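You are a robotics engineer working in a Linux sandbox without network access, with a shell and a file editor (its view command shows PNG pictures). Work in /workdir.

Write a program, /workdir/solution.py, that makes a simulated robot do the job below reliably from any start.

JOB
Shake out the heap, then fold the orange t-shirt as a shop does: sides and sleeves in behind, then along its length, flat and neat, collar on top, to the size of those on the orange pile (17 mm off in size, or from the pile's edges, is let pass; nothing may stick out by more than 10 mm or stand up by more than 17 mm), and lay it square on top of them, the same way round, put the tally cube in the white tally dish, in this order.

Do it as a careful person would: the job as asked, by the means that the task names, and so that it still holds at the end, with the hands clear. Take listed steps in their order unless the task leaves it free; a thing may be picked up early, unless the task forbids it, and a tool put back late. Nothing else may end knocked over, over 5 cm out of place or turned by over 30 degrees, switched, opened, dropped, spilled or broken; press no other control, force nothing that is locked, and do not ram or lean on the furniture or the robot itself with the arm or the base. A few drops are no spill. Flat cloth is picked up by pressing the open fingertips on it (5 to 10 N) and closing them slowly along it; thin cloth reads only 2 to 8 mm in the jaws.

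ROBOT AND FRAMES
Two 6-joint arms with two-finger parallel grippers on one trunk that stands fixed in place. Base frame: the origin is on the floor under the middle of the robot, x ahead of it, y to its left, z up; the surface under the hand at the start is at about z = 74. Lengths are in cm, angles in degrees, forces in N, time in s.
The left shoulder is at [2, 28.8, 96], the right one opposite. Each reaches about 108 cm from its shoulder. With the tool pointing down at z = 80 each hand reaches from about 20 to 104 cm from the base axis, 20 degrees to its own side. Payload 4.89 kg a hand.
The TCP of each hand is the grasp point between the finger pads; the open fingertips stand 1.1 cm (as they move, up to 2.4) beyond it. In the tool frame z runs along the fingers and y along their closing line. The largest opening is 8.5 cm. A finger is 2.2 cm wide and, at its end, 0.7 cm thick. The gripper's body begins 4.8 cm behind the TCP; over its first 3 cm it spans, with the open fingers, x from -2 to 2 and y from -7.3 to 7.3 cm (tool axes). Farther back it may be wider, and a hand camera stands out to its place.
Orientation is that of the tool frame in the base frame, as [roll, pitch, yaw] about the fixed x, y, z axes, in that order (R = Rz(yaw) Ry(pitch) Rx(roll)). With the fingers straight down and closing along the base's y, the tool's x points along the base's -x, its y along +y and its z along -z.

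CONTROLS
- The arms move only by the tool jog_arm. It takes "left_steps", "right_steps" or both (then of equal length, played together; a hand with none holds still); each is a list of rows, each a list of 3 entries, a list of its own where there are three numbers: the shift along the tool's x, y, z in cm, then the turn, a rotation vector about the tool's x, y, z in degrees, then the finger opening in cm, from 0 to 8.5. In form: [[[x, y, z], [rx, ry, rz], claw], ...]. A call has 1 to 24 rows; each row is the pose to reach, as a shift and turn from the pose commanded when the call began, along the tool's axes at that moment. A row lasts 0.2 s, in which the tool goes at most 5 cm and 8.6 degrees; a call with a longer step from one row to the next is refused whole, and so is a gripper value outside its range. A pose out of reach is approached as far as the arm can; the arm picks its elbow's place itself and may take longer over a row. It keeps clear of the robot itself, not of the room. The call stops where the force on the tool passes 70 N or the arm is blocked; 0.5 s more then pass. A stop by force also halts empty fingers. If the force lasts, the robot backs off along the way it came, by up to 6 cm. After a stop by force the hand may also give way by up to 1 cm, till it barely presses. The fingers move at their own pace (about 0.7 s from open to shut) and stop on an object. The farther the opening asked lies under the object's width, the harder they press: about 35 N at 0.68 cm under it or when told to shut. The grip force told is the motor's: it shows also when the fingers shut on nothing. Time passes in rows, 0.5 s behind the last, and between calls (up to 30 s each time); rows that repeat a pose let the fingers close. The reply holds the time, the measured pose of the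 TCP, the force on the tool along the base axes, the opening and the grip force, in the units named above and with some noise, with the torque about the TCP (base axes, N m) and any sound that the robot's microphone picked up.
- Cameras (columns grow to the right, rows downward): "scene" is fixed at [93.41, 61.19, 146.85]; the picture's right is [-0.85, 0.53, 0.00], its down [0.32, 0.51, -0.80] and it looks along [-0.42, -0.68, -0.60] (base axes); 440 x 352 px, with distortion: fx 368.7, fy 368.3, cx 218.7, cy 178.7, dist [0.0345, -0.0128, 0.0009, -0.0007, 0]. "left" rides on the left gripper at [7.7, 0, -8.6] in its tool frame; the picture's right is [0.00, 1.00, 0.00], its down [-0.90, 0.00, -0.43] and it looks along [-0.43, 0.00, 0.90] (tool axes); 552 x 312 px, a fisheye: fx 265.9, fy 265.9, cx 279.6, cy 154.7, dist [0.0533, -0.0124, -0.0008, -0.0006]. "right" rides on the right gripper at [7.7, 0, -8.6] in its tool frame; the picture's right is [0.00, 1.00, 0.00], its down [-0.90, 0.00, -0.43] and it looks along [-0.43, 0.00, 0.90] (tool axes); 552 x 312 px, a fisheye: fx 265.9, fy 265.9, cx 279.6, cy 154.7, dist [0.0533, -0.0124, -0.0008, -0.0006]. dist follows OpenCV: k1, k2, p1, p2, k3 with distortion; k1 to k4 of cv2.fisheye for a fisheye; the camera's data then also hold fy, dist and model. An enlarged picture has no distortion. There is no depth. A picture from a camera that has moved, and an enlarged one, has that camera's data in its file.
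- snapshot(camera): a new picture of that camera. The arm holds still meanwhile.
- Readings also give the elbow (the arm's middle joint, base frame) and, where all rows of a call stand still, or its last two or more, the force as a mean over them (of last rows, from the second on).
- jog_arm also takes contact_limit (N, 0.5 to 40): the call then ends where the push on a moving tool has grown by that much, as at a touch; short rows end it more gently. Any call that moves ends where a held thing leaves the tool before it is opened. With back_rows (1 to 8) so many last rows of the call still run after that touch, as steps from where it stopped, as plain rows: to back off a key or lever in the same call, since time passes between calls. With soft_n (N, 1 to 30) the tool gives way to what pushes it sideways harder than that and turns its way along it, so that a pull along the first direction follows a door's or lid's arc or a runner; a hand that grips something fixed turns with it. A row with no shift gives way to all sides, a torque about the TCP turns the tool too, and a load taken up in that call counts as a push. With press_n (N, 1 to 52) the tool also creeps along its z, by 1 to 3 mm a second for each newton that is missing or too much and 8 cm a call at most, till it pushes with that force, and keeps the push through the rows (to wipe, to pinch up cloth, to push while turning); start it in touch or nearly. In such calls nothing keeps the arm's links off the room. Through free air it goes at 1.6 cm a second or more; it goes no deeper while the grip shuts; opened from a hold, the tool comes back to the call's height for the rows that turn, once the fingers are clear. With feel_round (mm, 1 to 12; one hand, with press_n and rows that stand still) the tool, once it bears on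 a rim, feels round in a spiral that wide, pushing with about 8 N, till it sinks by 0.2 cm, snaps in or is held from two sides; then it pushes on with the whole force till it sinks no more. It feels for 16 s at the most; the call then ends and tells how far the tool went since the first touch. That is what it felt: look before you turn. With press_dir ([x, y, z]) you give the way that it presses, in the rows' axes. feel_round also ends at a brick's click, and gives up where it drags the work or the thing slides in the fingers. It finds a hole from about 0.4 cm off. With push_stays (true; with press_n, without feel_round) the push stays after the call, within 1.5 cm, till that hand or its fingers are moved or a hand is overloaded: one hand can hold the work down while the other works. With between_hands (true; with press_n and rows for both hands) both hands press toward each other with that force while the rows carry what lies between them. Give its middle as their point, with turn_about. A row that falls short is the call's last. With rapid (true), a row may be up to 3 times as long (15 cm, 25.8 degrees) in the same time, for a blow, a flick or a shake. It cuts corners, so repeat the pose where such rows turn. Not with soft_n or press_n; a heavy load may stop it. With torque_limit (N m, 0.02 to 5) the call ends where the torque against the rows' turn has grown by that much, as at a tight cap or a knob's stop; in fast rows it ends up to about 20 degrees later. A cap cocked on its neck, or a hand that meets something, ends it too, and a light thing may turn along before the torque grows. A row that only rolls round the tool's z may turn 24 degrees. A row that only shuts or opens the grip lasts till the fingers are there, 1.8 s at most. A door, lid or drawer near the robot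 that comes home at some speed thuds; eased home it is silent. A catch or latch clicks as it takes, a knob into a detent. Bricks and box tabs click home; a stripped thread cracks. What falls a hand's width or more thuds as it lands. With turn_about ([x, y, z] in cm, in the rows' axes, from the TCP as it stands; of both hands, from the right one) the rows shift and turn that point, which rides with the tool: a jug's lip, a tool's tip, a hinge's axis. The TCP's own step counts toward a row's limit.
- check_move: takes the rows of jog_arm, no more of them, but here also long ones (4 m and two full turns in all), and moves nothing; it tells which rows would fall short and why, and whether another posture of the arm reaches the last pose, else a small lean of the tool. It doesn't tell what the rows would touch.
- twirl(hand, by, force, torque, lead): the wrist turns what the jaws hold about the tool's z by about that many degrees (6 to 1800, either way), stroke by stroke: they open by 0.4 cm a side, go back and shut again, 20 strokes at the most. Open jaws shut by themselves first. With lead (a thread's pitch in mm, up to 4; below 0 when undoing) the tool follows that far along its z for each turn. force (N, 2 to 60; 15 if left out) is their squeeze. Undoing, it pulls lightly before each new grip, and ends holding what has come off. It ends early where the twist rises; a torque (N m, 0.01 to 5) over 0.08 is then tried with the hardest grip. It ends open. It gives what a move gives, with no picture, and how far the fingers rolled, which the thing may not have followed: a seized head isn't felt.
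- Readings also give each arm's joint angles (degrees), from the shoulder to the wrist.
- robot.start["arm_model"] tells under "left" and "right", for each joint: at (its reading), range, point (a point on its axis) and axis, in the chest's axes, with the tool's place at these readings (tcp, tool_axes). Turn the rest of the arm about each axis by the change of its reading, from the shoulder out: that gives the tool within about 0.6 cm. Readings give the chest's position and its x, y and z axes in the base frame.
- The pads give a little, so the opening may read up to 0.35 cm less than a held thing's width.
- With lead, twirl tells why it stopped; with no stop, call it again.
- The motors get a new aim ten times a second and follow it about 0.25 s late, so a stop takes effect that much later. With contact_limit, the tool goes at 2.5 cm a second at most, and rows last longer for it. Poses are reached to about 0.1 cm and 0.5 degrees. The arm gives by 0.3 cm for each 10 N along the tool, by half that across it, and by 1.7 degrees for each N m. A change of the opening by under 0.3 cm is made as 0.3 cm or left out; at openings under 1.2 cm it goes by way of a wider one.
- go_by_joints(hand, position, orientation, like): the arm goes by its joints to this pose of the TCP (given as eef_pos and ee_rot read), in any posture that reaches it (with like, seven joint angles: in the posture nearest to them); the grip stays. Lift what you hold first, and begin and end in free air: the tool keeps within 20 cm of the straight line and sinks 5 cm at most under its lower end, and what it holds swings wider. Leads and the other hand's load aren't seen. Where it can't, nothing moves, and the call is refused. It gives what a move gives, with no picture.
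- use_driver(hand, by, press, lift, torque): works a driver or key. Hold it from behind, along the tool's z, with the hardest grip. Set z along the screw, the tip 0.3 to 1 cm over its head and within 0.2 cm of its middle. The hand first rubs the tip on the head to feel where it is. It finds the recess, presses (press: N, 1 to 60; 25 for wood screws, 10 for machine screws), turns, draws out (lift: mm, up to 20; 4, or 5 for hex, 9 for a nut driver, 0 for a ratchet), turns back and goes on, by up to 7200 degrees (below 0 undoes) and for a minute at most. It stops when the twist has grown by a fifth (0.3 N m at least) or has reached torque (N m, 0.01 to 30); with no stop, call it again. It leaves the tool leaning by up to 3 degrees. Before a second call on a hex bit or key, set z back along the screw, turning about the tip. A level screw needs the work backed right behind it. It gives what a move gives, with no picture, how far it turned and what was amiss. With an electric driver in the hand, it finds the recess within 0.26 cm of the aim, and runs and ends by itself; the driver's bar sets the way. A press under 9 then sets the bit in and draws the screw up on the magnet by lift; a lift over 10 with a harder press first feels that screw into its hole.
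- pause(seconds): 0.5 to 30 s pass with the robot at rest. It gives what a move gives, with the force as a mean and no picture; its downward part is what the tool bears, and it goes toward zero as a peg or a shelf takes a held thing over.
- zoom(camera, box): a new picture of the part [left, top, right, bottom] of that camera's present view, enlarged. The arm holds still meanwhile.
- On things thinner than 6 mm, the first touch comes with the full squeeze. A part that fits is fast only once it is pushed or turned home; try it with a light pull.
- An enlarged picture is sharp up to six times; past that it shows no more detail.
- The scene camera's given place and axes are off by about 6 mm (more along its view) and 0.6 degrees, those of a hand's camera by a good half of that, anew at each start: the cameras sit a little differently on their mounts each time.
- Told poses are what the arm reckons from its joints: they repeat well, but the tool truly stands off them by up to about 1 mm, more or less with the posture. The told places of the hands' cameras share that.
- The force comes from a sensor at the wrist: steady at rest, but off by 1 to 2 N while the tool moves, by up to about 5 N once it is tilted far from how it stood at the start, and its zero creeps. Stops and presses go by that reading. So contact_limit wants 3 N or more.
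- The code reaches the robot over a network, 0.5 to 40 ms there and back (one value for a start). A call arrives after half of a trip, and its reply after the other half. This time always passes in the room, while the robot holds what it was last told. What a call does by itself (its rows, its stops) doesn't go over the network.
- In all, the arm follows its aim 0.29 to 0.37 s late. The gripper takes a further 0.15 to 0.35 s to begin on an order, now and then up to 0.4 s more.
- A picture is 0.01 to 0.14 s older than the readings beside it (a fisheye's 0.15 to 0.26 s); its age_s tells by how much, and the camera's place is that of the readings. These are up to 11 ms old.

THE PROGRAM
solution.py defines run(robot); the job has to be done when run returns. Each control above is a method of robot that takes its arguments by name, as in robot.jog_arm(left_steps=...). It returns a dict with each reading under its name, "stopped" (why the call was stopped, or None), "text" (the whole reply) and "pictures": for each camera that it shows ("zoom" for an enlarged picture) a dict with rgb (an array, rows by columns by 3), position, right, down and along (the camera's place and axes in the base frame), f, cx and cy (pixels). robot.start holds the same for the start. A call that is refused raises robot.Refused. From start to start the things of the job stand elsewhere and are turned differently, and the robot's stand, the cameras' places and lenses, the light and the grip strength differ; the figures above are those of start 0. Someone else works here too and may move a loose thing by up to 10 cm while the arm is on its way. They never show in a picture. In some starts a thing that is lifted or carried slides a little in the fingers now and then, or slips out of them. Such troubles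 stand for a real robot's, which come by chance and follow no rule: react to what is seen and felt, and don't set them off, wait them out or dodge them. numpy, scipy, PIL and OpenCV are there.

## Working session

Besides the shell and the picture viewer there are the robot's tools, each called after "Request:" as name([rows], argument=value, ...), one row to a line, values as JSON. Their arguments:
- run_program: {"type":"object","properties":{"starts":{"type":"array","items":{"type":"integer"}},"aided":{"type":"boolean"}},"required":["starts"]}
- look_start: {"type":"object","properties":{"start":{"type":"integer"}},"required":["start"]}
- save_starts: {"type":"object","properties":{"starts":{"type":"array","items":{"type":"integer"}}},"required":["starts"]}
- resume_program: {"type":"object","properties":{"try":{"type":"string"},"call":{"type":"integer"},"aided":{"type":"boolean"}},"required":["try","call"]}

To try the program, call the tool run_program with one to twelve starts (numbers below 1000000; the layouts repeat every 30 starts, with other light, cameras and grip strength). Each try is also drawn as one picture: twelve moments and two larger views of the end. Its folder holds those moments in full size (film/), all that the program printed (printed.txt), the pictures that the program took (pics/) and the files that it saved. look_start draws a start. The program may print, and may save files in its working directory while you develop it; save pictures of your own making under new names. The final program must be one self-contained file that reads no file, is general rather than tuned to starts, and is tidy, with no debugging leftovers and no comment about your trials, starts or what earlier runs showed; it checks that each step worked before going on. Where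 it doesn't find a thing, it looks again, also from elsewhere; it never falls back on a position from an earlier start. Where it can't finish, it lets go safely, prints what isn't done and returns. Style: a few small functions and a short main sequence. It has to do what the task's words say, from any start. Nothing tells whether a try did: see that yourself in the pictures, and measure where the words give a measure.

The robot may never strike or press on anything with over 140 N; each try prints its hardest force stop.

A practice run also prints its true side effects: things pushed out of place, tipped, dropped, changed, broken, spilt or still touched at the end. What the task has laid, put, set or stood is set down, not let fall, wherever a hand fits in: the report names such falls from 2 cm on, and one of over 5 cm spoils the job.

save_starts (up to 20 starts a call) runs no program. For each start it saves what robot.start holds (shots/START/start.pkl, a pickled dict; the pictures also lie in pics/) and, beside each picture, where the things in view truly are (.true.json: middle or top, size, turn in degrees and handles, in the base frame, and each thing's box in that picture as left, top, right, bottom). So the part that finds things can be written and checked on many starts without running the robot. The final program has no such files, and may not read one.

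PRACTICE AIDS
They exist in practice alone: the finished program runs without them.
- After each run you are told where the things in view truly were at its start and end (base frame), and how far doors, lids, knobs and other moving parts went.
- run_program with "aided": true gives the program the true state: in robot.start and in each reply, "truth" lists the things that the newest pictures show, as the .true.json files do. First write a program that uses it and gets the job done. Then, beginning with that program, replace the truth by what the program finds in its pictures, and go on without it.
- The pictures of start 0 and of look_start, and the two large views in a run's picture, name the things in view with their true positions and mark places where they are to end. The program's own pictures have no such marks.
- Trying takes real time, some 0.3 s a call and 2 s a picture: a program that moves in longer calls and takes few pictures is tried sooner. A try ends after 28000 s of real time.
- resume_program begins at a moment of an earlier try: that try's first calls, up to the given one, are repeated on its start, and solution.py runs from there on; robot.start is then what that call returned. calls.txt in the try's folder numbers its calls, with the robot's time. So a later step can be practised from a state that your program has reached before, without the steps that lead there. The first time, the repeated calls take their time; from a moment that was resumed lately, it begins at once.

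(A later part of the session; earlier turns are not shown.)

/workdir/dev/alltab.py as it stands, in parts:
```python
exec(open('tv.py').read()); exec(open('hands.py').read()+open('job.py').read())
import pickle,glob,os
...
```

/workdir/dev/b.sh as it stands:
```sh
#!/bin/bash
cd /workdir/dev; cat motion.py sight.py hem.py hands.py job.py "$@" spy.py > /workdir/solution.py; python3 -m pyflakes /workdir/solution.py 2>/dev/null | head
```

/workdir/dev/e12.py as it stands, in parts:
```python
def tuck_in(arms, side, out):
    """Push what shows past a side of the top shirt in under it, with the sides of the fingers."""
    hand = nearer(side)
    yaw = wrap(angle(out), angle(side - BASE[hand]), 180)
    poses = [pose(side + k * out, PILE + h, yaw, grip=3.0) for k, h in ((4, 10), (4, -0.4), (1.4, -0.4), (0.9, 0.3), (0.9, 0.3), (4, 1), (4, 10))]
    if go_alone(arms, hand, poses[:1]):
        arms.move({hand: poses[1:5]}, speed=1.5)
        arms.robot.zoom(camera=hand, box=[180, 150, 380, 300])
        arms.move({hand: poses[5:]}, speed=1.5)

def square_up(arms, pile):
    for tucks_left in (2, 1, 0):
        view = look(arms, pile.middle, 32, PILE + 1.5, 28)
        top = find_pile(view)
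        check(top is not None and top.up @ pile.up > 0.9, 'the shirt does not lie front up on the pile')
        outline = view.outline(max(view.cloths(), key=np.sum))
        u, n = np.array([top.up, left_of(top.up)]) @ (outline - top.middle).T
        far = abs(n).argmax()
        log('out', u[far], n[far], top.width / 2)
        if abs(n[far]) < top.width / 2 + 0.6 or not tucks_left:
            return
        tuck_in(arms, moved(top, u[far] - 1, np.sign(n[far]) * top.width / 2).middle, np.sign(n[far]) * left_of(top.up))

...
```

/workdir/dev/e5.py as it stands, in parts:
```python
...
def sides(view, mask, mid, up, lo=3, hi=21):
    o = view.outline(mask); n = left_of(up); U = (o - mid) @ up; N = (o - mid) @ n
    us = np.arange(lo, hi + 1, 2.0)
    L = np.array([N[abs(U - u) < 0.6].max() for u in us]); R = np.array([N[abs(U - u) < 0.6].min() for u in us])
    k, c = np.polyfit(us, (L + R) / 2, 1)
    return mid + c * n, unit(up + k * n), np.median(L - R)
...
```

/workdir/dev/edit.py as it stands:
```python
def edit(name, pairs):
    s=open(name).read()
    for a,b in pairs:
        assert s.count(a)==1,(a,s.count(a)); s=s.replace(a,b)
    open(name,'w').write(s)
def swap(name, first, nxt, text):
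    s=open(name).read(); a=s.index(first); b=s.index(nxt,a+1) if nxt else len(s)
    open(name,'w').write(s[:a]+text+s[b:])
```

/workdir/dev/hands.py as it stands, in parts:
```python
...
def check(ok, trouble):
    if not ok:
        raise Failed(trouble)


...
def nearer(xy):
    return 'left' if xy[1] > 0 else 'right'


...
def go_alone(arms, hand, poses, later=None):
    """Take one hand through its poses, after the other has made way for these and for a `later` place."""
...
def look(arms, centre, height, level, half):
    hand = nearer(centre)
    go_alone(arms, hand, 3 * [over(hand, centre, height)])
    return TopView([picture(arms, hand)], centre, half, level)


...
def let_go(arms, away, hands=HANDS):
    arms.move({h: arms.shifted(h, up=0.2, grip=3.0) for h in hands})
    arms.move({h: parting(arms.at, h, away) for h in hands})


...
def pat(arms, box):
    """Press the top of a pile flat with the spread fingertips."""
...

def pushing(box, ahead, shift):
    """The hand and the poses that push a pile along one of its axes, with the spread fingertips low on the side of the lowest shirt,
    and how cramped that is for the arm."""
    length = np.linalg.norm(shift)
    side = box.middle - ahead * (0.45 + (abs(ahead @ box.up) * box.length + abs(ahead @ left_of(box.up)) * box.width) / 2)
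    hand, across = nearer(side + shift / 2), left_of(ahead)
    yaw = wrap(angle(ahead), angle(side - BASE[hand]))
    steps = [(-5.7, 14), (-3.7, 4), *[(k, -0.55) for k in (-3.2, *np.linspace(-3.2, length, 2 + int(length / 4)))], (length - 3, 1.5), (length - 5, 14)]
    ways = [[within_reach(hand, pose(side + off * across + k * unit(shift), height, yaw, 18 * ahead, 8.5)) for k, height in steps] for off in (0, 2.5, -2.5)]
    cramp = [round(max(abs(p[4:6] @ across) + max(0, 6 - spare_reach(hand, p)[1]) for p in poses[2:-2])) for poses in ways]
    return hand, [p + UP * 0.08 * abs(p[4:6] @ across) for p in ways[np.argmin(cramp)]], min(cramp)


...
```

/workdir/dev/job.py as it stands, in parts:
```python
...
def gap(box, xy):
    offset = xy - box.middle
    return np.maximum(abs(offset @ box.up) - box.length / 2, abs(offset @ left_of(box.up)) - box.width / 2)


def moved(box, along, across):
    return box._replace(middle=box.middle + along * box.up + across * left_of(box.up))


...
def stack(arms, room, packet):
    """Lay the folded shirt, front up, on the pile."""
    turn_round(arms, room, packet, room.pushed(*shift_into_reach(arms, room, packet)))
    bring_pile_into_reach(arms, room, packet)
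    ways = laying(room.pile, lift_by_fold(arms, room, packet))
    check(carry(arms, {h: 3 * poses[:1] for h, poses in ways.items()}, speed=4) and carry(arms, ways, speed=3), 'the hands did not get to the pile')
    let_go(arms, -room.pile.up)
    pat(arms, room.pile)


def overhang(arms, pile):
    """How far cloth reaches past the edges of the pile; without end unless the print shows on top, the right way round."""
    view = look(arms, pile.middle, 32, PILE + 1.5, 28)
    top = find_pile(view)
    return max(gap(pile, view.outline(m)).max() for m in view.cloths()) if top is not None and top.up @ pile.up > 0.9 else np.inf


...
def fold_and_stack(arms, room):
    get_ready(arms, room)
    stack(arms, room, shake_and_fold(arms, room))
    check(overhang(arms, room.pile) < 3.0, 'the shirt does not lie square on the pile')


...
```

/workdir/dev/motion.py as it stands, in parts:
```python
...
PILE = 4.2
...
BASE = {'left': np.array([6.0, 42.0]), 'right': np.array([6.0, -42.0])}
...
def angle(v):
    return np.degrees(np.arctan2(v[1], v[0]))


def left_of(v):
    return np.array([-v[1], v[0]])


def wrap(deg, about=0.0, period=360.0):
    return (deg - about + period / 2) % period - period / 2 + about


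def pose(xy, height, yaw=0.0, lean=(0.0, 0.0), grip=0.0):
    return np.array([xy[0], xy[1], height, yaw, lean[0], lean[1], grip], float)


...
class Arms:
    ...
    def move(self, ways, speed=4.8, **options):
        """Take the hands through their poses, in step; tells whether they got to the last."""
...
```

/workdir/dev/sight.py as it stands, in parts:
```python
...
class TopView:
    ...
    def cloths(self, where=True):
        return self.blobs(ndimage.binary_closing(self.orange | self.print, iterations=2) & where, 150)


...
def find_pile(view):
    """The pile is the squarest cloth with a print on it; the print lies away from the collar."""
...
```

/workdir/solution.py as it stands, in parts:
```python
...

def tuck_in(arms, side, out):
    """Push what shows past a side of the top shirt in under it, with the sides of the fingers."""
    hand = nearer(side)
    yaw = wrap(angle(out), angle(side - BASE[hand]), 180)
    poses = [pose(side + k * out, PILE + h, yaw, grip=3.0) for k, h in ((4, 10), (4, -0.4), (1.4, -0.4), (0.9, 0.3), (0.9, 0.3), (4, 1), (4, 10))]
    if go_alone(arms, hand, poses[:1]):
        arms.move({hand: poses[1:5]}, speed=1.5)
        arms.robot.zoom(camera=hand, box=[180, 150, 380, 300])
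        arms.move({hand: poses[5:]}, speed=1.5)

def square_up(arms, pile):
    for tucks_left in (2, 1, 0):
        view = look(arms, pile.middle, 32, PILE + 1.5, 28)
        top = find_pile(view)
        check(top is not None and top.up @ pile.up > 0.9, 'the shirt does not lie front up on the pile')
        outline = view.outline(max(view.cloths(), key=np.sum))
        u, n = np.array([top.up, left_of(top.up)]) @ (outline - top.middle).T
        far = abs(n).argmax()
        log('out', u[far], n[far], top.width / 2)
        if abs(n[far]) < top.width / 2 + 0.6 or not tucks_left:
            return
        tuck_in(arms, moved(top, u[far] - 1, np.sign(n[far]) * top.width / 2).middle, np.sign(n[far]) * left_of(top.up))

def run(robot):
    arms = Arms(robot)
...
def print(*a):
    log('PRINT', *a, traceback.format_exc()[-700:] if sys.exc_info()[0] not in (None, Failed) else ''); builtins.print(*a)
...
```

Request:
resume_program(try="042_start2021", call=109, aided=true)

```text
start 2021: the program ran to its end; ended at 278 s after 22 calls; force stops 0; side effects: none; picture: runs/046_start2021/film.png
truly, at the start (base frame, cm): orange t-shirt middle [65.7, -1.8, 77.2], its own corners (two of the hem, then the upper outer ends) [[73.6, -1.3, 74.1], [66.4, -2.2, 74.1], [60.7, 8.0, 74.1], [71.2, -9.5, 74.1]], the middle of its top edge [57.3, 0.4, 74.5], 20% lying open; tally cube middle [59.8, 30.4, 75.2], turned 96.0 degrees; white tally dish top [78.1, -62.3, 74.3], turned 13.0 degrees; folded orange t-shirt middle [56.2, -41.7, 77.1], turned -74.0 degrees; folded orange t-shirt middle [57.1, -40.5, 75.0], turned -76.0 degrees
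truly, at the end (base frame, cm): orange t-shirt middle [55.1, -41.7, 79.4], its own corners (two of the hem, then the upper outer ends) [[61.3, -34.4, 78.9], [65.5, -46.9, 78.9], [63.4, -45.3, 79.7], [54.5, -38.3, 79.3]], the middle of its top edge [66.0, -37.0, 78.3], 30% lying open; tally cube middle [59.8, 30.4, 75.2], turned 96.0 degrees; white tally dish top [78.1, -62.3, 74.3], turned 13.0 degrees; folded orange t-shirt middle [56.1, -41.6, 77.1], turned -73.0 degrees; folded orange t-shirt middle [57.1, -40.5, 75.0], turned -76.0 degrees; white tally dish middle [78.1, -62.3, 75.7], turned 13.0 degrees
```

```bash
cd /workdir/runs; cut -c1-260 046_start2021/log.txt; ls 046_start2021/pics; cd ../dev; cat > mm.py <<'EOF'
import cv2,sys,numpy as np,glob
ims=[cv2.imread(f) for f in sys.argv[1:]]
ims=[cv2.resize(i,(600,600*i.shape[0]//i.shape[1])) for i in ims]
h=max(i.shape[0] for i in ims); ims=[np.pad(i,((0,h-i.shape[0]),(0,0),(0,0))) for i in ims]
while len(ims)%3: ims.append(ims[0]*0)
cv2.imwrite('/workdir/m.png',np.vstack([np.hstack(ims[i:i+3]) for i in range(0,len(ims),3)]))
EOF
python3 mm.py $(ls ../runs/046_start2021/pics/*zoom.png | tail -5)
```

```text
[1294] #1  ZOOM 0 [[[61.4,-34.6,78.9],[65.5,-47.0,78.7],[63.4,-45.4,79.6],[54.6,-38.4,79.3]],[66.1,-37.2,78.3],81.2,0.3]
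[1300] #2 calibrate/calibrate t 241.5 l [38.0, 10.0, 25.0, -45.0, 0.1, -0.1] F[0.6, -0.2, -0.1] w4.05 r [50.6, -41.1, 32.9, -91.8, 0.0, 0.1] F[-0.6, -0.4, -0.8] w8.52 
[1302] #3 calibrate/calibrate ZOOM 1 [[[61.4,-34.6,78.9],[65.5,-47.0,78.7],[63.4,-45.4,79.6],[54.6,-38.4,79.3]],[66.1,-37.2,78.3],81.2,0.3]
[1309] #4 calibrate/calibrate t 247.1 l [38.0, 12.3, 25.0, -45.0, -0.3, 0.1] F[0.9, 0.2, -0.3] w4.05 r [51.0, -25.7, 33.0, 88.1, -0.1, -0.3] F[-0.3, -1.3, -0.4] w8.52 
[1311] #5 calibrate/calibrate t 248.1 l [38.1, 12.4, 25.0, -45.0, 0.1, -0.2] F[0.4, 0.3, -0.3] w4.05 r [51.0, -25.7, 33.0, 87.9, -0.1, -0.2] F[-0.2, -1.1, -0.4] w8.52 
[1312] #6 calibrate/calibrate ZOOM 2 [[[61.4,-34.6,78.9],[65.5,-47.0,78.7],[63.4,-45.4,79.6],[54.6,-38.4,79.3]],[66.1,-37.2,78.3],81.2,0.3]
[1316] #7 calibrate/calibrate t 250.7 l [38.1, 12.3, 25.0, -45.0, 0.1, -0.2] F[0.4, 0.1, -0.2] w4.05 r [50.3, -45.7, 33.0, 88.0, 0.0, -0.0] F[-0.2, -0.3, -0.5] w8.52 
[1319] #8 calibrate/calibrate ZOOM 3 [[[61.4,-34.6,78.9],[65.5,-47.0,78.7],[63.4,-45.4,79.6],[54.6,-38.4,79.3]],[66.1,-37.2,78.3],81.2,0.3]
[1319]   = camera_error right [-0.61, -0.18, 1.08]
[1325] #9 square_up t 254.7 l [43.9, 10.0, 25.0, -45.0, -0.2, 0.1] F[0.1, -0.5, 0.0] w4.05 r [63.9, -41.7, 31.9, 0.3, -0.3, -0.1] F[-0.2, -0.8, -0.6] w8.52 
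[1326] #10 square_up ZOOM 4 [[[61.4,-34.6,78.9],[65.5,-47.0,78.7],[63.4,-45.4,79.6],[54.6,-38.4,79.3]],[66.1,-37.2,78.3],81.2,0.3]
[1326]   = fit_box [55.97, -41.38] [0.95, 0.31] 22.92 18.63
[1326] out 4.26 -10.53 9.32
[1331] #11 square_up/tuck_in t 257.8 l [43.9, 10.0, 25.0, -45.1, -0.2, 0.1] F[0.2, -0.1, -0.2] w4.05 r [63.2, -53.0, 14.2, -72.0, 0.0, 0.3] F[-0.2, -0.3, -0.3] w3.03 
[1344] #12 square_up/tuck_in t 260.6 r [62.3, -50.0, 4.5, -71.9, 0.0, 0.2] F[-0.4, -0.8, -1.2] w3.03 
[1346] #13 square_up/tuck_in ZOOM 5 [[[61.3,-34.5,78.9],[65.2,-46.9,79.4],[63.3,-45.2,79.8],[54.5,-38.3,79.3]],[66.0,-37.0,78.3],81.8,0.29]
[1356] #14 square_up/tuck_in t 263.1 r [63.2, -53.0, 14.2, -71.9, 0.0, 0.2] F[-0.5, -0.7, -0.7] w3.03 
[1359] #15 square_up t 266.4 l [43.9, 10.0, 25.0, -45.0, 0.5, 0.1] F[1.2, -0.3, -0.1] w4.05 r [63.9, -41.7, 32.1, -0.2, 0.2, 0.4] F[-0.1, -0.4, -1.1] w8.52 
[1361] #16 square_up ZOOM 6 [[[61.3,-34.5,78.9],[65.5,-46.9,78.9],[63.4,-45.3,79.7],[54.5,-38.3,79.3]],[66.0,-37.0,78.3],81.2,0.3]
[1361]   = fit_box [55.95, -41.36] [0.95, 0.33] 22.92 18.63
[1361] out 6.21 -10.06 9.31
[1365] #17 square_up/tuck_in t 269.4 l [43.8, 9.9, 25.1, -45.0, 0.1, -0.2] F[0.9, 0.3, -0.5] w4.05 r [65.2, -52.3, 14.2, -71.4, 0.0, -0.4] F[-0.7, -1.1, 0.0] w3.03 
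[1372] #18 square_up/tuck_in t 272.3 r [64.2, -49.5, 4.6, -71.2, 0.1, -0.5] F[0.0, -1.0, -1.2] w3.03 
[1374] #19 square_up/tuck_in ZOOM 7 [[[61.3,-34.4,78.9],[65.3,-46.9,79.3],[63.3,-45.2,79.7],[54.5,-38.3,79.3]],[66.0,-37.0,78.3],81.6,0.29]
[1383] #20 square_up/tuck_in t 274.8 r [65.2, -52.3, 14.3, -71.2, 0.1, -0.5] F[-0.5, -0.8, -1.0] w3.03 
[1387] #21 square_up t 278.1 l [43.9, 10.0, 25.0, -45.0, -0.3, 0.1] F[0.2, -0.1, -0.3] w4.05 r [63.9, -41.7, 32.0, 0.1, 0.2, -0.2] F[-0.6, -0.6, -0.9] w8.49 
[1389] #22 square_up ZOOM 8 [[[61.3,-34.4,78.9],[65.5,-46.9,78.9],[63.4,-45.3,79.7],[54.5,-38.3,79.3]],[66.0,-37.0,78.3],81.2,0.3]
[1389]   = fit_box [55.94, -41.32] [0.95, 0.33] 22.91 18.64
[1389] out 5.88 -10.14 9.32
138_zoom.json
138_zoom.png
140_zoom.json
140_zoom.png
143_zoom.json
143_zoom.png
146_zoom.json
146_zoom.png
148_zoom.json
148_zoom.png
151_zoom.json
151_zoom.png
155_zoom.json
155_zoom.png
158_zoom.json
158_zoom.png
161_zoom.json
161_zoom.png
```

View /workdir/m.png

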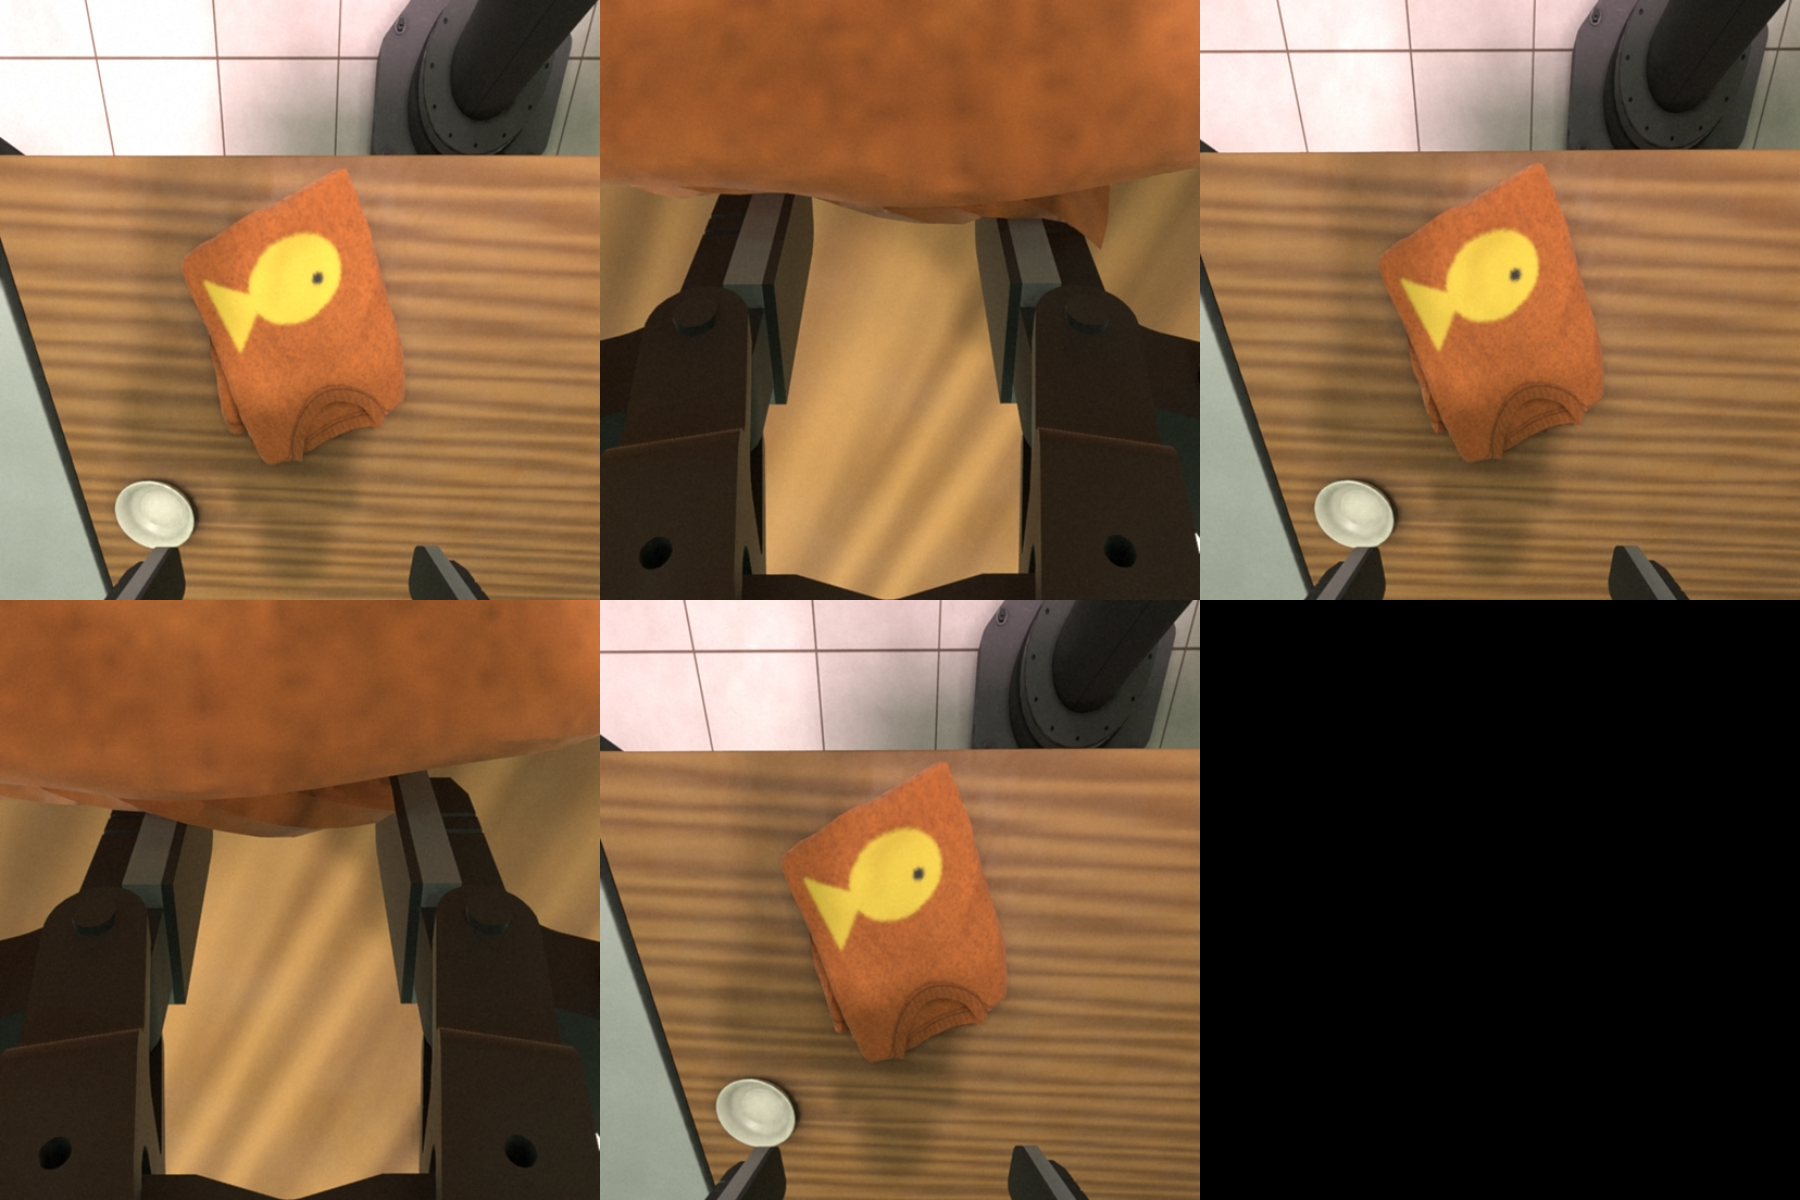

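```bash
cd /workdir/dev; sed -i 's/(1.4, -0.4), (0.9, 0.3), (0.9, 0.3), (4, 1)/(1.5, -0.4), (1.2, 0.15), (0.2, 0.15), (4, 0.5)/; s/u\[far\] - 1,/u[far],/; s/PILE + h, yaw, grip=3.0/PILE + h, yaw, grip=1.5/' e12.py; ./b.sh e12.py
```

```text
(no output)
```

Request:
resume_program(try="042_start2021", call=109, aided=true)

```text
start 2021: the program ran to its end; ended at 267 s after 16 calls; force stops 0; side effects: none; picture: runs/047_start2021/film.png
truly, at the start (base frame, cm): orange t-shirt middle [65.7, -1.8, 77.2], its own corners (two of the hem, then the upper outer ends) [[73.6, -1.3, 74.1], [66.4, -2.2, 74.1], [60.7, 8.0, 74.1], [71.2, -9.5, 74.1]], the middle of its top edge [57.3, 0.4, 74.5], 20% lying open; tally cube middle [59.8, 30.4, 75.2], turned 96.0 degrees; white tally dish top [78.1, -62.3, 74.3], turned 13.0 degrees; folded orange t-shirt middle [56.2, -41.7, 77.1], turned -74.0 degrees; folded orange t-shirt middle [57.1, -40.5, 75.0], turned -76.0 degrees
truly, at the end (base frame, cm): orange t-shirt middle [55.1, -41.7, 79.4], its own corners (two of the hem, then the upper outer ends) [[61.3, -34.5, 78.9], [65.3, -46.6, 78.8], [63.3, -45.2, 79.8], [54.5, -38.3, 79.3]], the middle of its top edge [66.1, -37.0, 78.3], 30% lying open; tally cube middle [59.8, 30.4, 75.2], turned 96.0 degrees; white tally dish top [78.1, -62.3, 74.3], turned 13.0 degrees; folded orange t-shirt middle [56.1, -41.6, 77.1], turned -73.0 degrees; folded orange t-shirt middle [57.1, -40.5, 75.0], turned -76.0 degrees; white tally dish middle [78.1, -62.3, 75.7], turned 13.0 degrees
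```

```bash
cd /workdir/runs; cut -c1-260 047_start2021/log.txt | tail -n +9; cd ../dev; python3 mm.py $(ls ../runs/047_start2021/pics/*zoom.png | tail -n +5)
```

```text
[  24]   = camera_error right [-0.59, -0.18, 1.09]
[  30] #9 square_up t 254.8 l [43.9, 10.0, 25.0, -45.0, -0.3, 0.1] F[-0.1, 0.1, 0.2] w4.05 r [63.9, -41.7, 32.0, 0.0, 0.0, -0.1] F[-0.5, -0.4, -0.9] w8.52 
[  32] #10 square_up ZOOM 4 [[[61.4,-34.6,78.9],[65.5,-47.0,78.7],[63.4,-45.4,79.6],[54.6,-38.4,79.3]],[66.1,-37.2,78.3],81.2,0.3]
[  32]   = fit_box [55.92, -41.39] [0.95, 0.31] 23.0 18.64
[  32] out 4.78 -10.53 9.32
[  36] #11 square_up/tuck_in t 257.9 l [43.9, 10.0, 25.0, -45.0, 0.1, 0.5] F[0.1, -0.7, -0.6] w4.05 r [64.6, -52.5, 14.2, -71.8, -0.0, -0.0] F[-0.1, -0.3, -0.6] w1.47 
[  48] #12 square_up/tuck_in t 260.8 r [63.4, -49.0, 4.4, -71.8, -0.1, -0.0] F[-0.5, -0.9, -0.6] w1.47 
[  50] #13 square_up/tuck_in ZOOM 5 [[[61.3,-34.5,78.9],[65.0,-46.5,79.2],[63.2,-44.9,80.0],[54.5,-38.3,79.3]],[66.0,-37.0,78.3],82.0,0.29]
[  59] #14 square_up/tuck_in t 263.5 r [64.5, -52.6, 14.2, -71.8, -0.1, 0.1] F[0.0, -0.5, -0.7] w1.47 
[  62] #15 square_up t 266.8 l [43.9, 10.0, 24.9, -45.0, 0.1, -0.2] F[0.4, -0.1, -0.1] w4.05 r [63.8, -41.7, 32.0, 0.1, -0.3, -0.0] F[-0.3, -1.0, -0.9] w8.52 
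[  64] #16 square_up ZOOM 6 [[[61.3,-34.5,78.9],[65.3,-46.6,78.8],[63.3,-45.2,79.8],[54.5,-38.3,79.3]],[66.1,-37.0,78.3],81.4,0.3]
[  64]   = fit_box [55.92, -41.25] [0.94, 0.34] 22.77 18.47
[  64] out 1.59 -9.78 9.23
```

View /workdir/m.png

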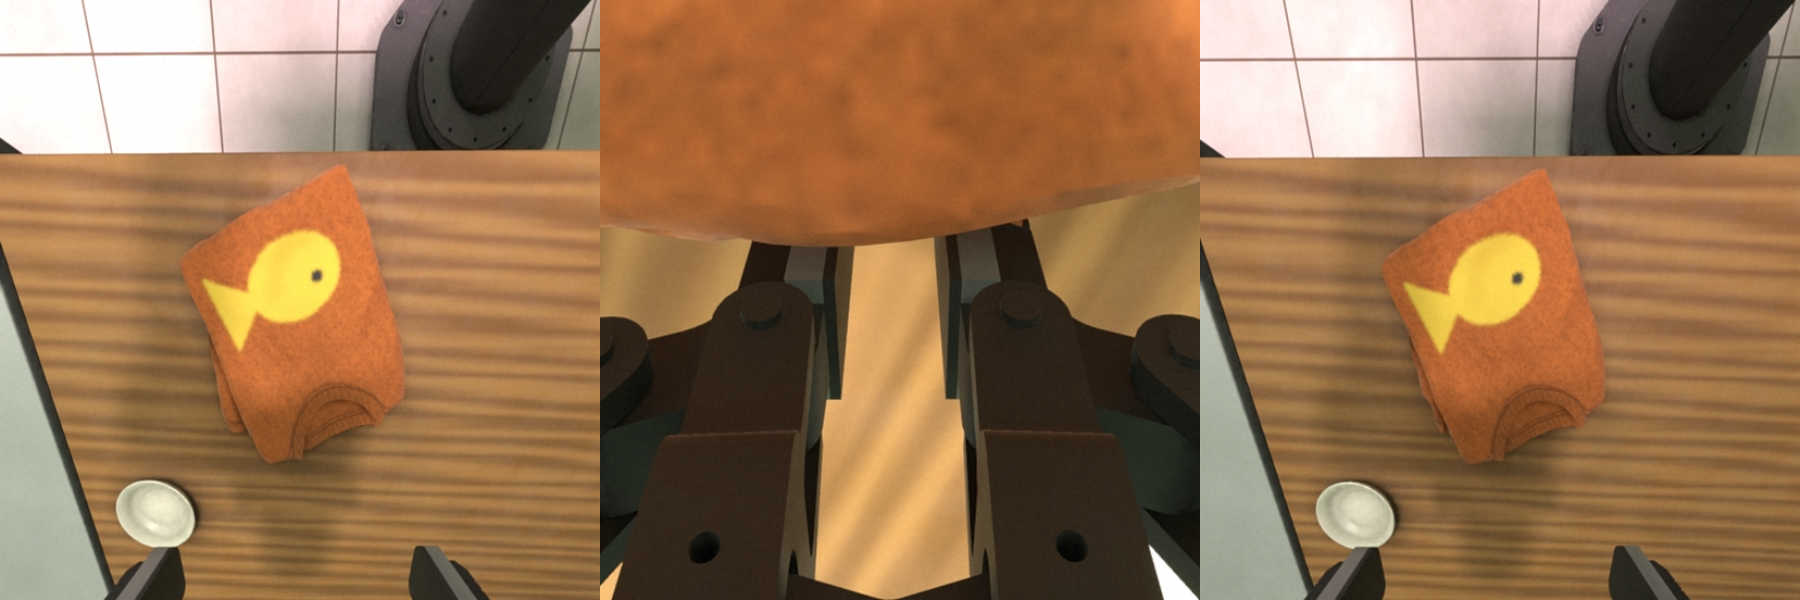

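```bash
cd /workdir/dev; cat > /tmp/e.py <<'EOF'
from edit import *
edit('hands.py', [
('''def pushing(box, ahead, shift):
''','''def tuck_in(arms, side, out):
    """Push what shows past a side of the top shirt in under it, with the sides of the fingers."""
    hand = nearer(side)
    yaw = wrap(angle(out), angle(side - BASE[hand]), 180)
    steps = ((4, 10), (4, -0.4), (1.5, -0.4), (1.2, 0.15), (0.2, 0.15), (0.2, 0.15), (4, 0.5), (4, 10))
    poses = [pose(side + k * out, PILE + height, yaw, grip=1.5) for k, height in steps]
    if go_alone(arms, hand, poses[:1]):
        arms.move({hand: poses[1:]}, speed=1.5)


def pushing(box, ahead, shift):
''')])
edit('job.py', [
('''    let_go(arms, -room.pile.up)
    pat(arms, room.pile)
''','''    let_go(arms, -room.pile.up)
'''),
('''def overhang(arms, pile):
    """How far cloth reaches past the edges of the pile; without end unless the print shows on top, the right way round."""
    view = look(arms, pile.middle, 32, PILE + 1.5, 28)
    top = find_pile(view)
    return max(gap(pile, view.outline(m)).max() for m in view.cloths()) if top is not None and top.up @ pile.up > 0.9 else np.inf
''','''def square_up(arms, pile):
    """Pat the top shirt flat, check that it lies square on the pile and tuck in what shows past its sides."""
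    for tucks_left in (2, 1, 0):
        pat(arms, pile)
        view = look(arms, pile.middle, 32, PILE + 1.5, 28)
        top = find_pile(view)
        check(top is not None and top.up @ pile.up > 0.9, 'the shirt does not lie front up on the pile, the right way round')
        outline = view.outline(max(view.cloths(), key=np.sum))
        check(gap(pile, outline).max() < 3.0, 'the shirt does not lie square on the pile')
        u, n = max((outline - top.middle) @ np.c_[top.up, left_of(top.up)], key=lambda p: abs(p[1]))
        if abs(n) - top.width / 2 < 0.75 or not tucks_left:
            return
        tuck_in(arms, moved(top, u, np.sign(n) * top.width / 2).middle, np.sign(n) * left_of(top.up))
'''),
('''    check(overhang(arms, room.pile) < 3.0, 'the shirt does not lie square on the pile')
''','''    square_up(arms, room.pile)
''')])
EOF
PYTHONPATH=. python3 /tmp/e.py; cat motion.py sight.py hem.py hands.py job.py > ../solution.py; cp ../solution.py final_v3.py; python3 -c "
import ast,sys
src=open('/workdir/solution.py').read(); t=ast.parse(src); ns={}; exec(src,ns)
import builtins
defined={n.id for n in ast.walk(t) if isinstance(n,ast.Name) and isinstance(n.ctx,ast.Store)}|{a.arg for n in ast.walk(t) if isinstance(n,ast.arguments) for a in n.args+([n.vararg] if n.vararg else [])+([n.kwarg] if n.kwarg else [])}|{n.name for n in ast.walk(t) if isinstance(n,(ast.FunctionDef,ast.ExceptHandler))}
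print({n.id for n in ast.walk(t) if isinstance(n,ast.Name)}-defined-set(ns)-set(dir(builtins)))
"
```

```text
set()
```

Request:
run_program(starts=[2022,2023,2024,2025,2026,2027,2028,2029,2030,2031,2032,2033])

```text
start 2022: the program ran to its end; ended at 309 s after 139 calls; force stops 0; side effects: none; picture: runs/048_start2022/film.png
truly, at the start (base frame, cm): orange t-shirt middle [61.1, 6.7, 77.2], its own corners (two of the hem, then the upper outer ends) [[68.9, 5.2, 74.1], [61.6, 6.1, 74.1], [58.7, 17.4, 74.1], [64.6, -2.1, 74.1]], the middle of its top edge [53.5, 10.9, 74.5], 21% lying open; tally cube middle [60.4, 38.4, 75.2], turned 113.0 degrees; white tally dish top [88.5, -58.4, 74.3], turned 16.0 degrees; folded orange t-shirt middle [62.8, -41.7, 77.1], turned -98.0 degrees; folded orange t-shirt middle [63.8, -42.0, 75.0], turned -101.0 degrees
truly, at the end (base frame, cm): orange t-shirt middle [62.0, -41.9, 79.5], its own corners (two of the hem, then the upper outer ends) [[69.6, -39.3, 78.6], [68.3, -49.1, 78.6], [63.5, -46.4, 80.1], [63.9, -39.7, 78.9]], the middle of its top edge [74.3, -44.4, 78.0], 30% lying open; tally cube middle [88.5, -58.6, 75.9], turned 114.0 degrees; white tally dish top [88.5, -58.4, 74.3], turned 16.0 degrees; white tally dish middle [88.5, -58.4, 75.7], turned 16.0 degrees; folded orange t-shirt middle [62.8, -41.7, 77.1], turned -98.0 degrees; folded orange t-shirt middle [63.8, -42.0, 75.0], turned -101.0 degrees

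start 2023: the program ran to its end; ended at 388 s after 172 calls; force stops 0; side effects: none; picture: runs/048_start2023/film.png
truly, at the start (base frame, cm): orange t-shirt middle [70.1, 59.1, 77.2], its own corners (two of the hem, then the upper outer ends) [[77.9, 57.6, 74.1], [70.7, 58.5, 74.1], [67.7, 69.8, 74.1], [73.6, 50.3, 74.1]], the middle of its top edge [62.5, 63.2, 74.5], 21% lying open; tally cube middle [64.1, 88.2, 75.2], turned 99.0 degrees; white tally dish top [84.1, -9.0, 74.3], turned 17.0 degrees; folded orange t-shirt middle [71.6, 12.3, 77.1], turned -90.0 degrees; folded orange t-shirt middle [72.6, 12.6, 75.0], turned -93.0 degrees
truly, at the end (base frame, cm): orange t-shirt middle [71.0, 11.8, 79.4], its own corners (two of the hem, then the upper outer ends) [[80.7, 18.3, 78.9], [80.3, 3.4, 78.7], [75.9, 4.1, 79.7], [72.5, 16.0, 79.0]], the middle of its top edge [82.3, 11.9, 78.3], 29% lying open; tally cube middle [84.1, -8.9, 75.9], turned 98.0 degrees; white tally dish top [84.1, -9.0, 74.3], turned 17.0 degrees; white tally dish middle [84.1, -9.0, 75.7], turned 17.0 degrees; folded orange t-shirt middle [71.6, 12.5, 77.1], turned -89.0 degrees; folded orange t-shirt middle [72.4, 12.5, 75.0], turned -92.0 degrees

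start 2024: the program ran to its end; ended at 308 s after 140 calls; force stops 0; side effects: none; picture: runs/048_start2024/film.png
truly, at the start (base frame, cm): orange t-shirt middle [69.5, 13.1, 77.2], its own corners (two of the hem, then the upper outer ends) [[77.4, 13.5, 74.1], [70.2, 12.7, 74.1], [64.6, 23.0, 74.1], [74.9, 5.3, 74.1]], the middle of its top edge [61.1, 15.4, 74.5], 21% lying open; tally cube middle [63.7, 39.5, 75.2], turned 99.0 degrees; white tally dish top [83.9, -59.3, 74.3], turned 3.0 degrees; folded orange t-shirt middle [60.2, -38.9, 77.1], turned -95.0 degrees; folded orange t-shirt middle [61.2, -39.1, 75.0], turned -98.0 degrees
truly, at the end (base frame, cm): orange t-shirt middle [58.6, -39.1, 79.4], its own corners (two of the hem, then the upper outer ends) [[68.3, -35.3, 78.8], [65.2, -44.9, 79.4], [59.2, -46.0, 79.3], [59.4, -38.1, 79.5]], the middle of its top edge [70.5, -40.7, 78.3], 28% lying open; tally cube middle [83.6, -59.3, 75.9], turned 98.0 degrees; white tally dish top [83.9, -59.3, 74.3], turned 3.0 degrees; white tally dish middle [83.9, -59.3, 75.7], turned 3.0 degrees; folded orange t-shirt middle [60.2, -38.9, 77.1], turned -95.0 degrees

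start 2025: the program ran to its end; ended at 337 s after 152 calls; force stops 0; side effects: none; picture: runs/048_start2025/film.png
truly, at the start (base frame, cm): orange t-shirt middle [68.3, 1.6, 77.2], its own corners (two of the hem, then the upper outer ends) [[76.0, -0.4, 74.1], [68.8, 1.0, 74.1], [66.7, 12.5, 74.1], [71.1, -7.4, 74.1]], the middle of its top edge [61.1, 6.4, 74.5], 21% lying open; tally cube middle [59.0, 29.9, 75.2], turned 55.0 degrees; white tally dish top [87.7, -68.0, 74.3], turned 1.0 degrees; folded orange t-shirt middle [68.0, -47.0, 77.1], turned -81.0 degrees; folded orange t-shirt middle [69.1, -45.8, 75.0], turned -84.0 degrees
truly, at the end (base frame, cm): orange t-shirt middle [66.5, -47.7, 79.5], its own corners (two of the hem, then the upper outer ends) [[75.1, -42.0, 78.8], [74.1, -50.7, 78.9], [70.7, -53.6, 80.1], [68.8, -45.1, 79.0]], the middle of its top edge [78.3, -45.3, 78.3], 28% lying open; tally cube middle [87.7, -68.3, 75.9], turned 56.0 degrees; white tally dish top [87.7, -68.0, 74.3], turned 1.0 degrees; white tally dish middle [87.7, -68.0, 75.7], turned 1.0 degrees; folded orange t-shirt middle [67.4, -47.1, 77.1], turned -81.0 degrees; folded orange t-shirt middle [68.5, -46.2, 75.0], turned -84.0 degrees

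start 2026: the program ran to its end; ended at 320 s after 150 calls; force stops 0; side effects: none; picture: runs/048_start2026/film.png
truly, at the start (base frame, cm): orange t-shirt middle [66.3, 13.0, 77.2], its own corners (two of the hem, then the upper outer ends) [[74.1, 14.1, 74.1], [67.0, 12.7, 74.1], [60.6, 22.5, 74.1], [72.3, 5.8, 74.1]], the middle of its top edge [57.8, 14.7, 74.5], 20% lying open; tally cube middle [70.3, 40.0, 75.2], turned 108.0 degrees; white tally dish top [90.1, -51.1, 74.3], turned -10.0 degrees; folded orange t-shirt middle [72.1, -30.6, 77.1], turned -84.0 degrees; folded orange t-shirt middle [73.2, -29.7, 75.0], turned -86.0 degrees
truly, at the end (base frame, cm): orange t-shirt middle [70.9, -30.7, 79.4], its own corners (two of the hem, then the upper outer ends) [[79.4, -25.0, 78.6], [78.2, -35.2, 78.7], [73.7, -35.7, 80.1], [72.4, -29.4, 79.1]], the middle of its top edge [83.3, -30.0, 78.3], 30% lying open; tally cube middle [90.1, -51.2, 75.9], turned 108.0 degrees; white tally dish top [90.1, -51.1, 74.3], turned -10.0 degrees; white tally dish middle [90.1, -51.1, 75.7], turned -10.0 degrees; folded orange t-shirt middle [72.1, -30.6, 77.1], turned -84.0 degrees; folded orange t-shirt middle [73.2, -29.7, 75.0], turned -86.0 degrees

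start 2027: the program ran to its end; ended at 315 s after 139 calls; force stops 0; side effects: none; picture: runs/048_start2027/film.png
truly, at the start (base frame, cm): orange t-shirt middle [54.7, 37.4, 77.2], its own corners (two of the hem, then the upper outer ends) [[61.7, 41.2, 74.1], [55.5, 37.4, 74.1], [46.1, 44.4, 74.1], [62.9, 32.7, 74.1]], the middle of its top edge [46.2, 36.0, 74.5], 20% lying open; tally cube middle [44.6, 62.0, 75.2], turned 68.0 degrees; white tally dish top [72.2, -32.9, 74.3], turned -17.0 degrees; folded orange t-shirt middle [58.0, -11.0, 77.1], turned -110.0 degrees; folded orange t-shirt middle [58.9, -10.7, 75.0], turned -113.0 degrees
truly, at the end (base frame, cm): orange t-shirt middle [56.2, -10.6, 79.5], its own corners (two of the hem, then the upper outer ends) [[66.7, -6.4, 78.4], [60.0, -15.9, 78.7], [57.9, -20.1, 79.0], [57.5, -11.7, 80.3]], the middle of its top edge [68.5, -14.3, 78.3], 31% lying open; tally cube middle [71.9, -33.2, 75.9], turned 68.0 degrees; white tally dish top [72.2, -32.9, 74.3], turned -17.0 degrees; white tally dish middle [72.2, -32.9, 75.7], turned -17.0 degrees; folded orange t-shirt middle [58.0, -11.0, 77.1], turned -110.0 degrees; folded orange t-shirt middle [58.9, -10.7, 75.0], turned -113.0 degrees

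start 2028: the program ran to its end; ended at 331 s after 154 calls; force stops 0; side effects: none; picture: runs/048_start2028/film.png
truly, at the start (base frame, cm): orange t-shirt middle [48.6, 14.8, 77.2], its own corners (two of the hem, then the upper outer ends) [[56.5, 14.8, 74.1], [49.2, 14.4, 74.1], [44.1, 24.9, 74.1], [53.7, 6.8, 74.1]], the middle of its top edge [40.3, 17.4, 74.5], 21% lying open; tally cube middle [37.3, 39.6, 75.2], turned 70.0 degrees; white tally dish top [63.3, -47.0, 74.3], turned 32.0 degrees; folded orange t-shirt middle [37.1, -36.2, 77.1], turned -81.0 degrees; folded orange t-shirt middle [38.2, -35.0, 75.0], turned -83.0 degrees; white tally dish middle [63.3, -47.0, 75.7], turned 32.0 degrees
truly, at the end (base frame, cm): orange t-shirt middle [34.7, -36.5, 79.5], its own corners (two of the hem, then the upper outer ends) [[43.6, -29.8, 78.9], [40.3, -38.4, 78.4], [39.5, -43.3, 79.5], [37.8, -31.9, 79.2]], the middle of its top edge [47.2, -34.5, 78.3], 29% lying open; tally cube middle [63.1, -47.0, 75.9], turned 72.0 degrees; white tally dish top [63.4, -47.0, 74.3], turned 32.0 degrees; white tally dish middle [63.4, -47.0, 75.7], turned 32.0 degrees; folded orange t-shirt middle [36.6, -36.2, 77.1], turned -82.0 degrees; folded orange t-shirt middle [37.7, -35.5, 75.0], turned -84.0 degrees

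start 2029: the program ran to its end; ended at 340 s after 152 calls; force stops 0; side effects: none; picture: runs/048_start2029/film.png
truly, at the start (base frame, cm): orange t-shirt middle [64.1, -17.5, 77.2], its own corners (two of the hem, then the upper outer ends) [[71.9, -19.0, 74.1], [64.6, -18.0, 74.1], [61.8, -6.7, 74.1], [67.5, -26.3, 74.1]], the middle of its top edge [56.5, -13.2, 74.5], 21% lying open; tally cube middle [51.0, 18.7, 75.2], turned 92.0 degrees; white tally dish top [72.5, -79.5, 74.3], turned -9.0 degrees; folded orange t-shirt middle [55.6, -57.1, 77.1], turned -83.0 degrees; folded orange t-shirt middle [56.8, -56.1, 75.0], turned -85.0 degrees
truly, at the end (base frame, cm): orange t-shirt middle [53.7, -57.7, 79.5], its own corners (two of the hem, then the upper outer ends) [[61.0, -53.3, 78.9], [62.6, -62.4, 78.6], [58.2, -64.2, 80.0], [53.9, -53.6, 79.2]], the middle of its top edge [65.4, -56.5, 78.3], 29% lying open; tally cube middle [72.1, -79.6, 75.9], turned 90.0 degrees; white tally dish top [72.5, -79.5, 74.3], turned -9.0 degrees; white tally dish middle [72.5, -79.5, 75.7], turned -9.0 degrees; folded orange t-shirt middle [55.2, -57.2, 77.1], turned -84.0 degrees; folded orange t-shirt middle [56.3, -56.6, 75.0], turned -86.0 degrees

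start 2030: the program ran to its end; ended at 410 s after 184 calls; force stops 0; side effects: none; picture: runs/048_start2030/film.png
truly, at the start (base frame, cm): orange t-shirt middle [83.4, 9.4, 77.2], its own corners (two of the hem, then the upper outer ends) [[91.3, 8.5, 74.1], [84.0, 8.9, 74.1], [80.2, 19.9, 74.1], [87.6, 0.9, 74.1]], the middle of its top edge [75.6, 13.0, 74.5], 20% lying open; tally cube middle [69.7, 37.2, 75.2], turned 76.0 degrees; white tally dish top [95.2, -49.9, 74.3], turned 12.0 degrees; folded orange t-shirt middle [71.1, -42.0, 77.1], turned -106.0 degrees; folded orange t-shirt middle [72.0, -41.9, 75.0], turned -109.0 degrees; white tally dish middle [95.2, -49.9, 75.7], turned 12.0 degrees
truly, at the end (base frame, cm): orange t-shirt middle [69.2, -42.0, 79.5], its own corners (two of the hem, then the upper outer ends) [[77.7, -40.3, 78.5], [75.2, -48.2, 79.0], [68.5, -49.3, 79.7], [70.9, -41.7, 78.9]], the middle of its top edge [80.9, -46.2, 78.3], 29% lying open; tally cube middle [95.3, -50.1, 75.9], turned 63.0 degrees; white tally dish top [95.2, -49.9, 74.3], turned 12.0 degrees; white tally dish middle [95.2, -49.9, 75.7], turned 12.0 degrees; folded orange t-shirt middle [70.8, -42.1, 77.1], turned -108.0 degrees; folded orange t-shirt middle [71.6, -42.3, 75.0], turned -109.0 degrees

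start 2031: the program ran to its end; ended at 350 s after 162 calls; force stops 0; side effects: none; picture: runs/048_start2031/film.png
truly, at the start (base frame, cm): orange t-shirt middle [68.2, 13.5, 77.2], its own corners (two of the hem, then the upper outer ends) [[76.1, 13.3, 74.1], [68.9, 13.1, 74.1], [64.2, 23.8, 74.1], [73.0, 5.4, 74.1]], the middle of its top edge [60.1, 16.5, 74.5], 21% lying open; tally cube middle [68.8, 41.1, 75.2], turned 74.0 degrees; white tally dish top [91.3, -49.5, 74.3], turned 16.0 degrees; folded orange t-shirt middle [67.7, -34.8, 77.1], turned -84.0 degrees; folded orange t-shirt middle [68.9, -33.9, 75.0], turned -86.0 degrees
truly, at the end (base frame, cm): orange t-shirt middle [66.4, -35.2, 79.5], its own corners (two of the hem, then the upper outer ends) [[75.3, -29.8, 78.6], [74.2, -39.0, 78.7], [69.5, -41.2, 80.0], [66.8, -31.6, 79.0]], the middle of its top edge [78.3, -35.2, 78.3], 29% lying open; tally cube middle [91.6, -49.4, 75.9], turned 61.0 degrees; white tally dish top [91.3, -49.5, 74.3], turned 16.0 degrees; white tally dish middle [91.3, -49.5, 75.7], turned 16.0 degrees; folded orange t-shirt middle [67.7, -34.8, 77.1], turned -84.0 degrees; folded orange t-shirt middle [68.9, -33.9, 75.0], turned -86.0 degrees

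start 2032: the program ran to its end; ended at 313 s after 144 calls; force stops 0; side effects: none; picture: runs/048_start2032/film.png
truly, at the start (base frame, cm): orange t-shirt middle [63.5, -3.5, 77.2], its own corners (two of the hem, then the upper outer ends) [[70.9, -6.2, 74.1], [63.9, -4.1, 74.1], [62.7, 7.5, 74.1], [65.6, -12.7, 74.1]], the middle of its top edge [56.6, 1.8, 74.5], 20% lying open; tally cube middle [57.6, 20.7, 75.2], turned 88.0 degrees; white tally dish top [83.1, -69.8, 74.3], turned -11.0 degrees; folded orange t-shirt middle [58.9, -58.8, 77.1], turned -66.0 degrees; folded orange t-shirt middle [59.7, -58.2, 75.0], turned -68.0 degrees
truly, at the end (base frame, cm): orange t-shirt middle [57.0, -59.6, 79.4], its own corners (two of the hem, then the upper outer ends) [[63.3, -52.7, 78.9], [66.5, -59.8, 78.5], [62.3, -63.1, 79.9], [56.3, -54.8, 79.5]], the middle of its top edge [68.0, -55.6, 78.3], 29% lying open; tally cube middle [83.0, -70.1, 75.9], turned 90.0 degrees; white tally dish top [83.1, -69.8, 74.3], turned -11.0 degrees; white tally dish middle [83.1, -69.8, 75.7], turned -11.0 degrees; folded orange t-shirt middle [58.4, -58.9, 77.1], turned -67.0 degrees; folded orange t-shirt middle [59.2, -58.6, 75.0], turned -69.0 degrees

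start 2033: the program ran to its end; ended at 302 s after 138 calls; force stops 0; side effects: none; picture: runs/048_start2033/film.png
truly, at the start (base frame, cm): orange t-shirt middle [72.6, 12.3, 77.2], its own corners (two of the hem, then the upper outer ends) [[80.2, 14.8, 74.1], [73.4, 12.1, 74.1], [65.4, 20.6, 74.1], [79.9, 6.3, 74.1]], the middle of its top edge [64.0, 12.4, 74.5], 20% lying open; tally cube middle [59.0, 38.4, 75.2], turned 82.0 degrees; white tally dish top [85.9, -48.4, 74.3], turned 8.0 degrees; folded orange t-shirt middle [60.7, -35.2, 77.1], turned -96.0 degrees; folded orange t-shirt middle [61.6, -35.5, 75.0], turned -99.0 degrees
truly, at the end (base frame, cm): orange t-shirt middle [59.1, -35.1, 79.5], its own corners (two of the hem, then the upper outer ends) [[67.3, -32.0, 79.0], [65.5, -39.7, 78.5], [63.0, -41.3, 79.5], [60.7, -32.2, 79.8]], the middle of its top edge [71.3, -37.5, 78.3], 29% lying open; tally cube middle [85.8, -48.1, 75.9], turned 83.0 degrees; white tally dish top [85.9, -48.4, 74.3], turned 8.0 degrees; white tally dish middle [85.9, -48.4, 75.7], turned 8.0 degrees; folded orange t-shirt middle [60.7, -35.2, 77.1], turned -96.0 degrees; folded orange t-shirt middle [61.6, -35.5, 75.0], turned -99.0 degrees
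```

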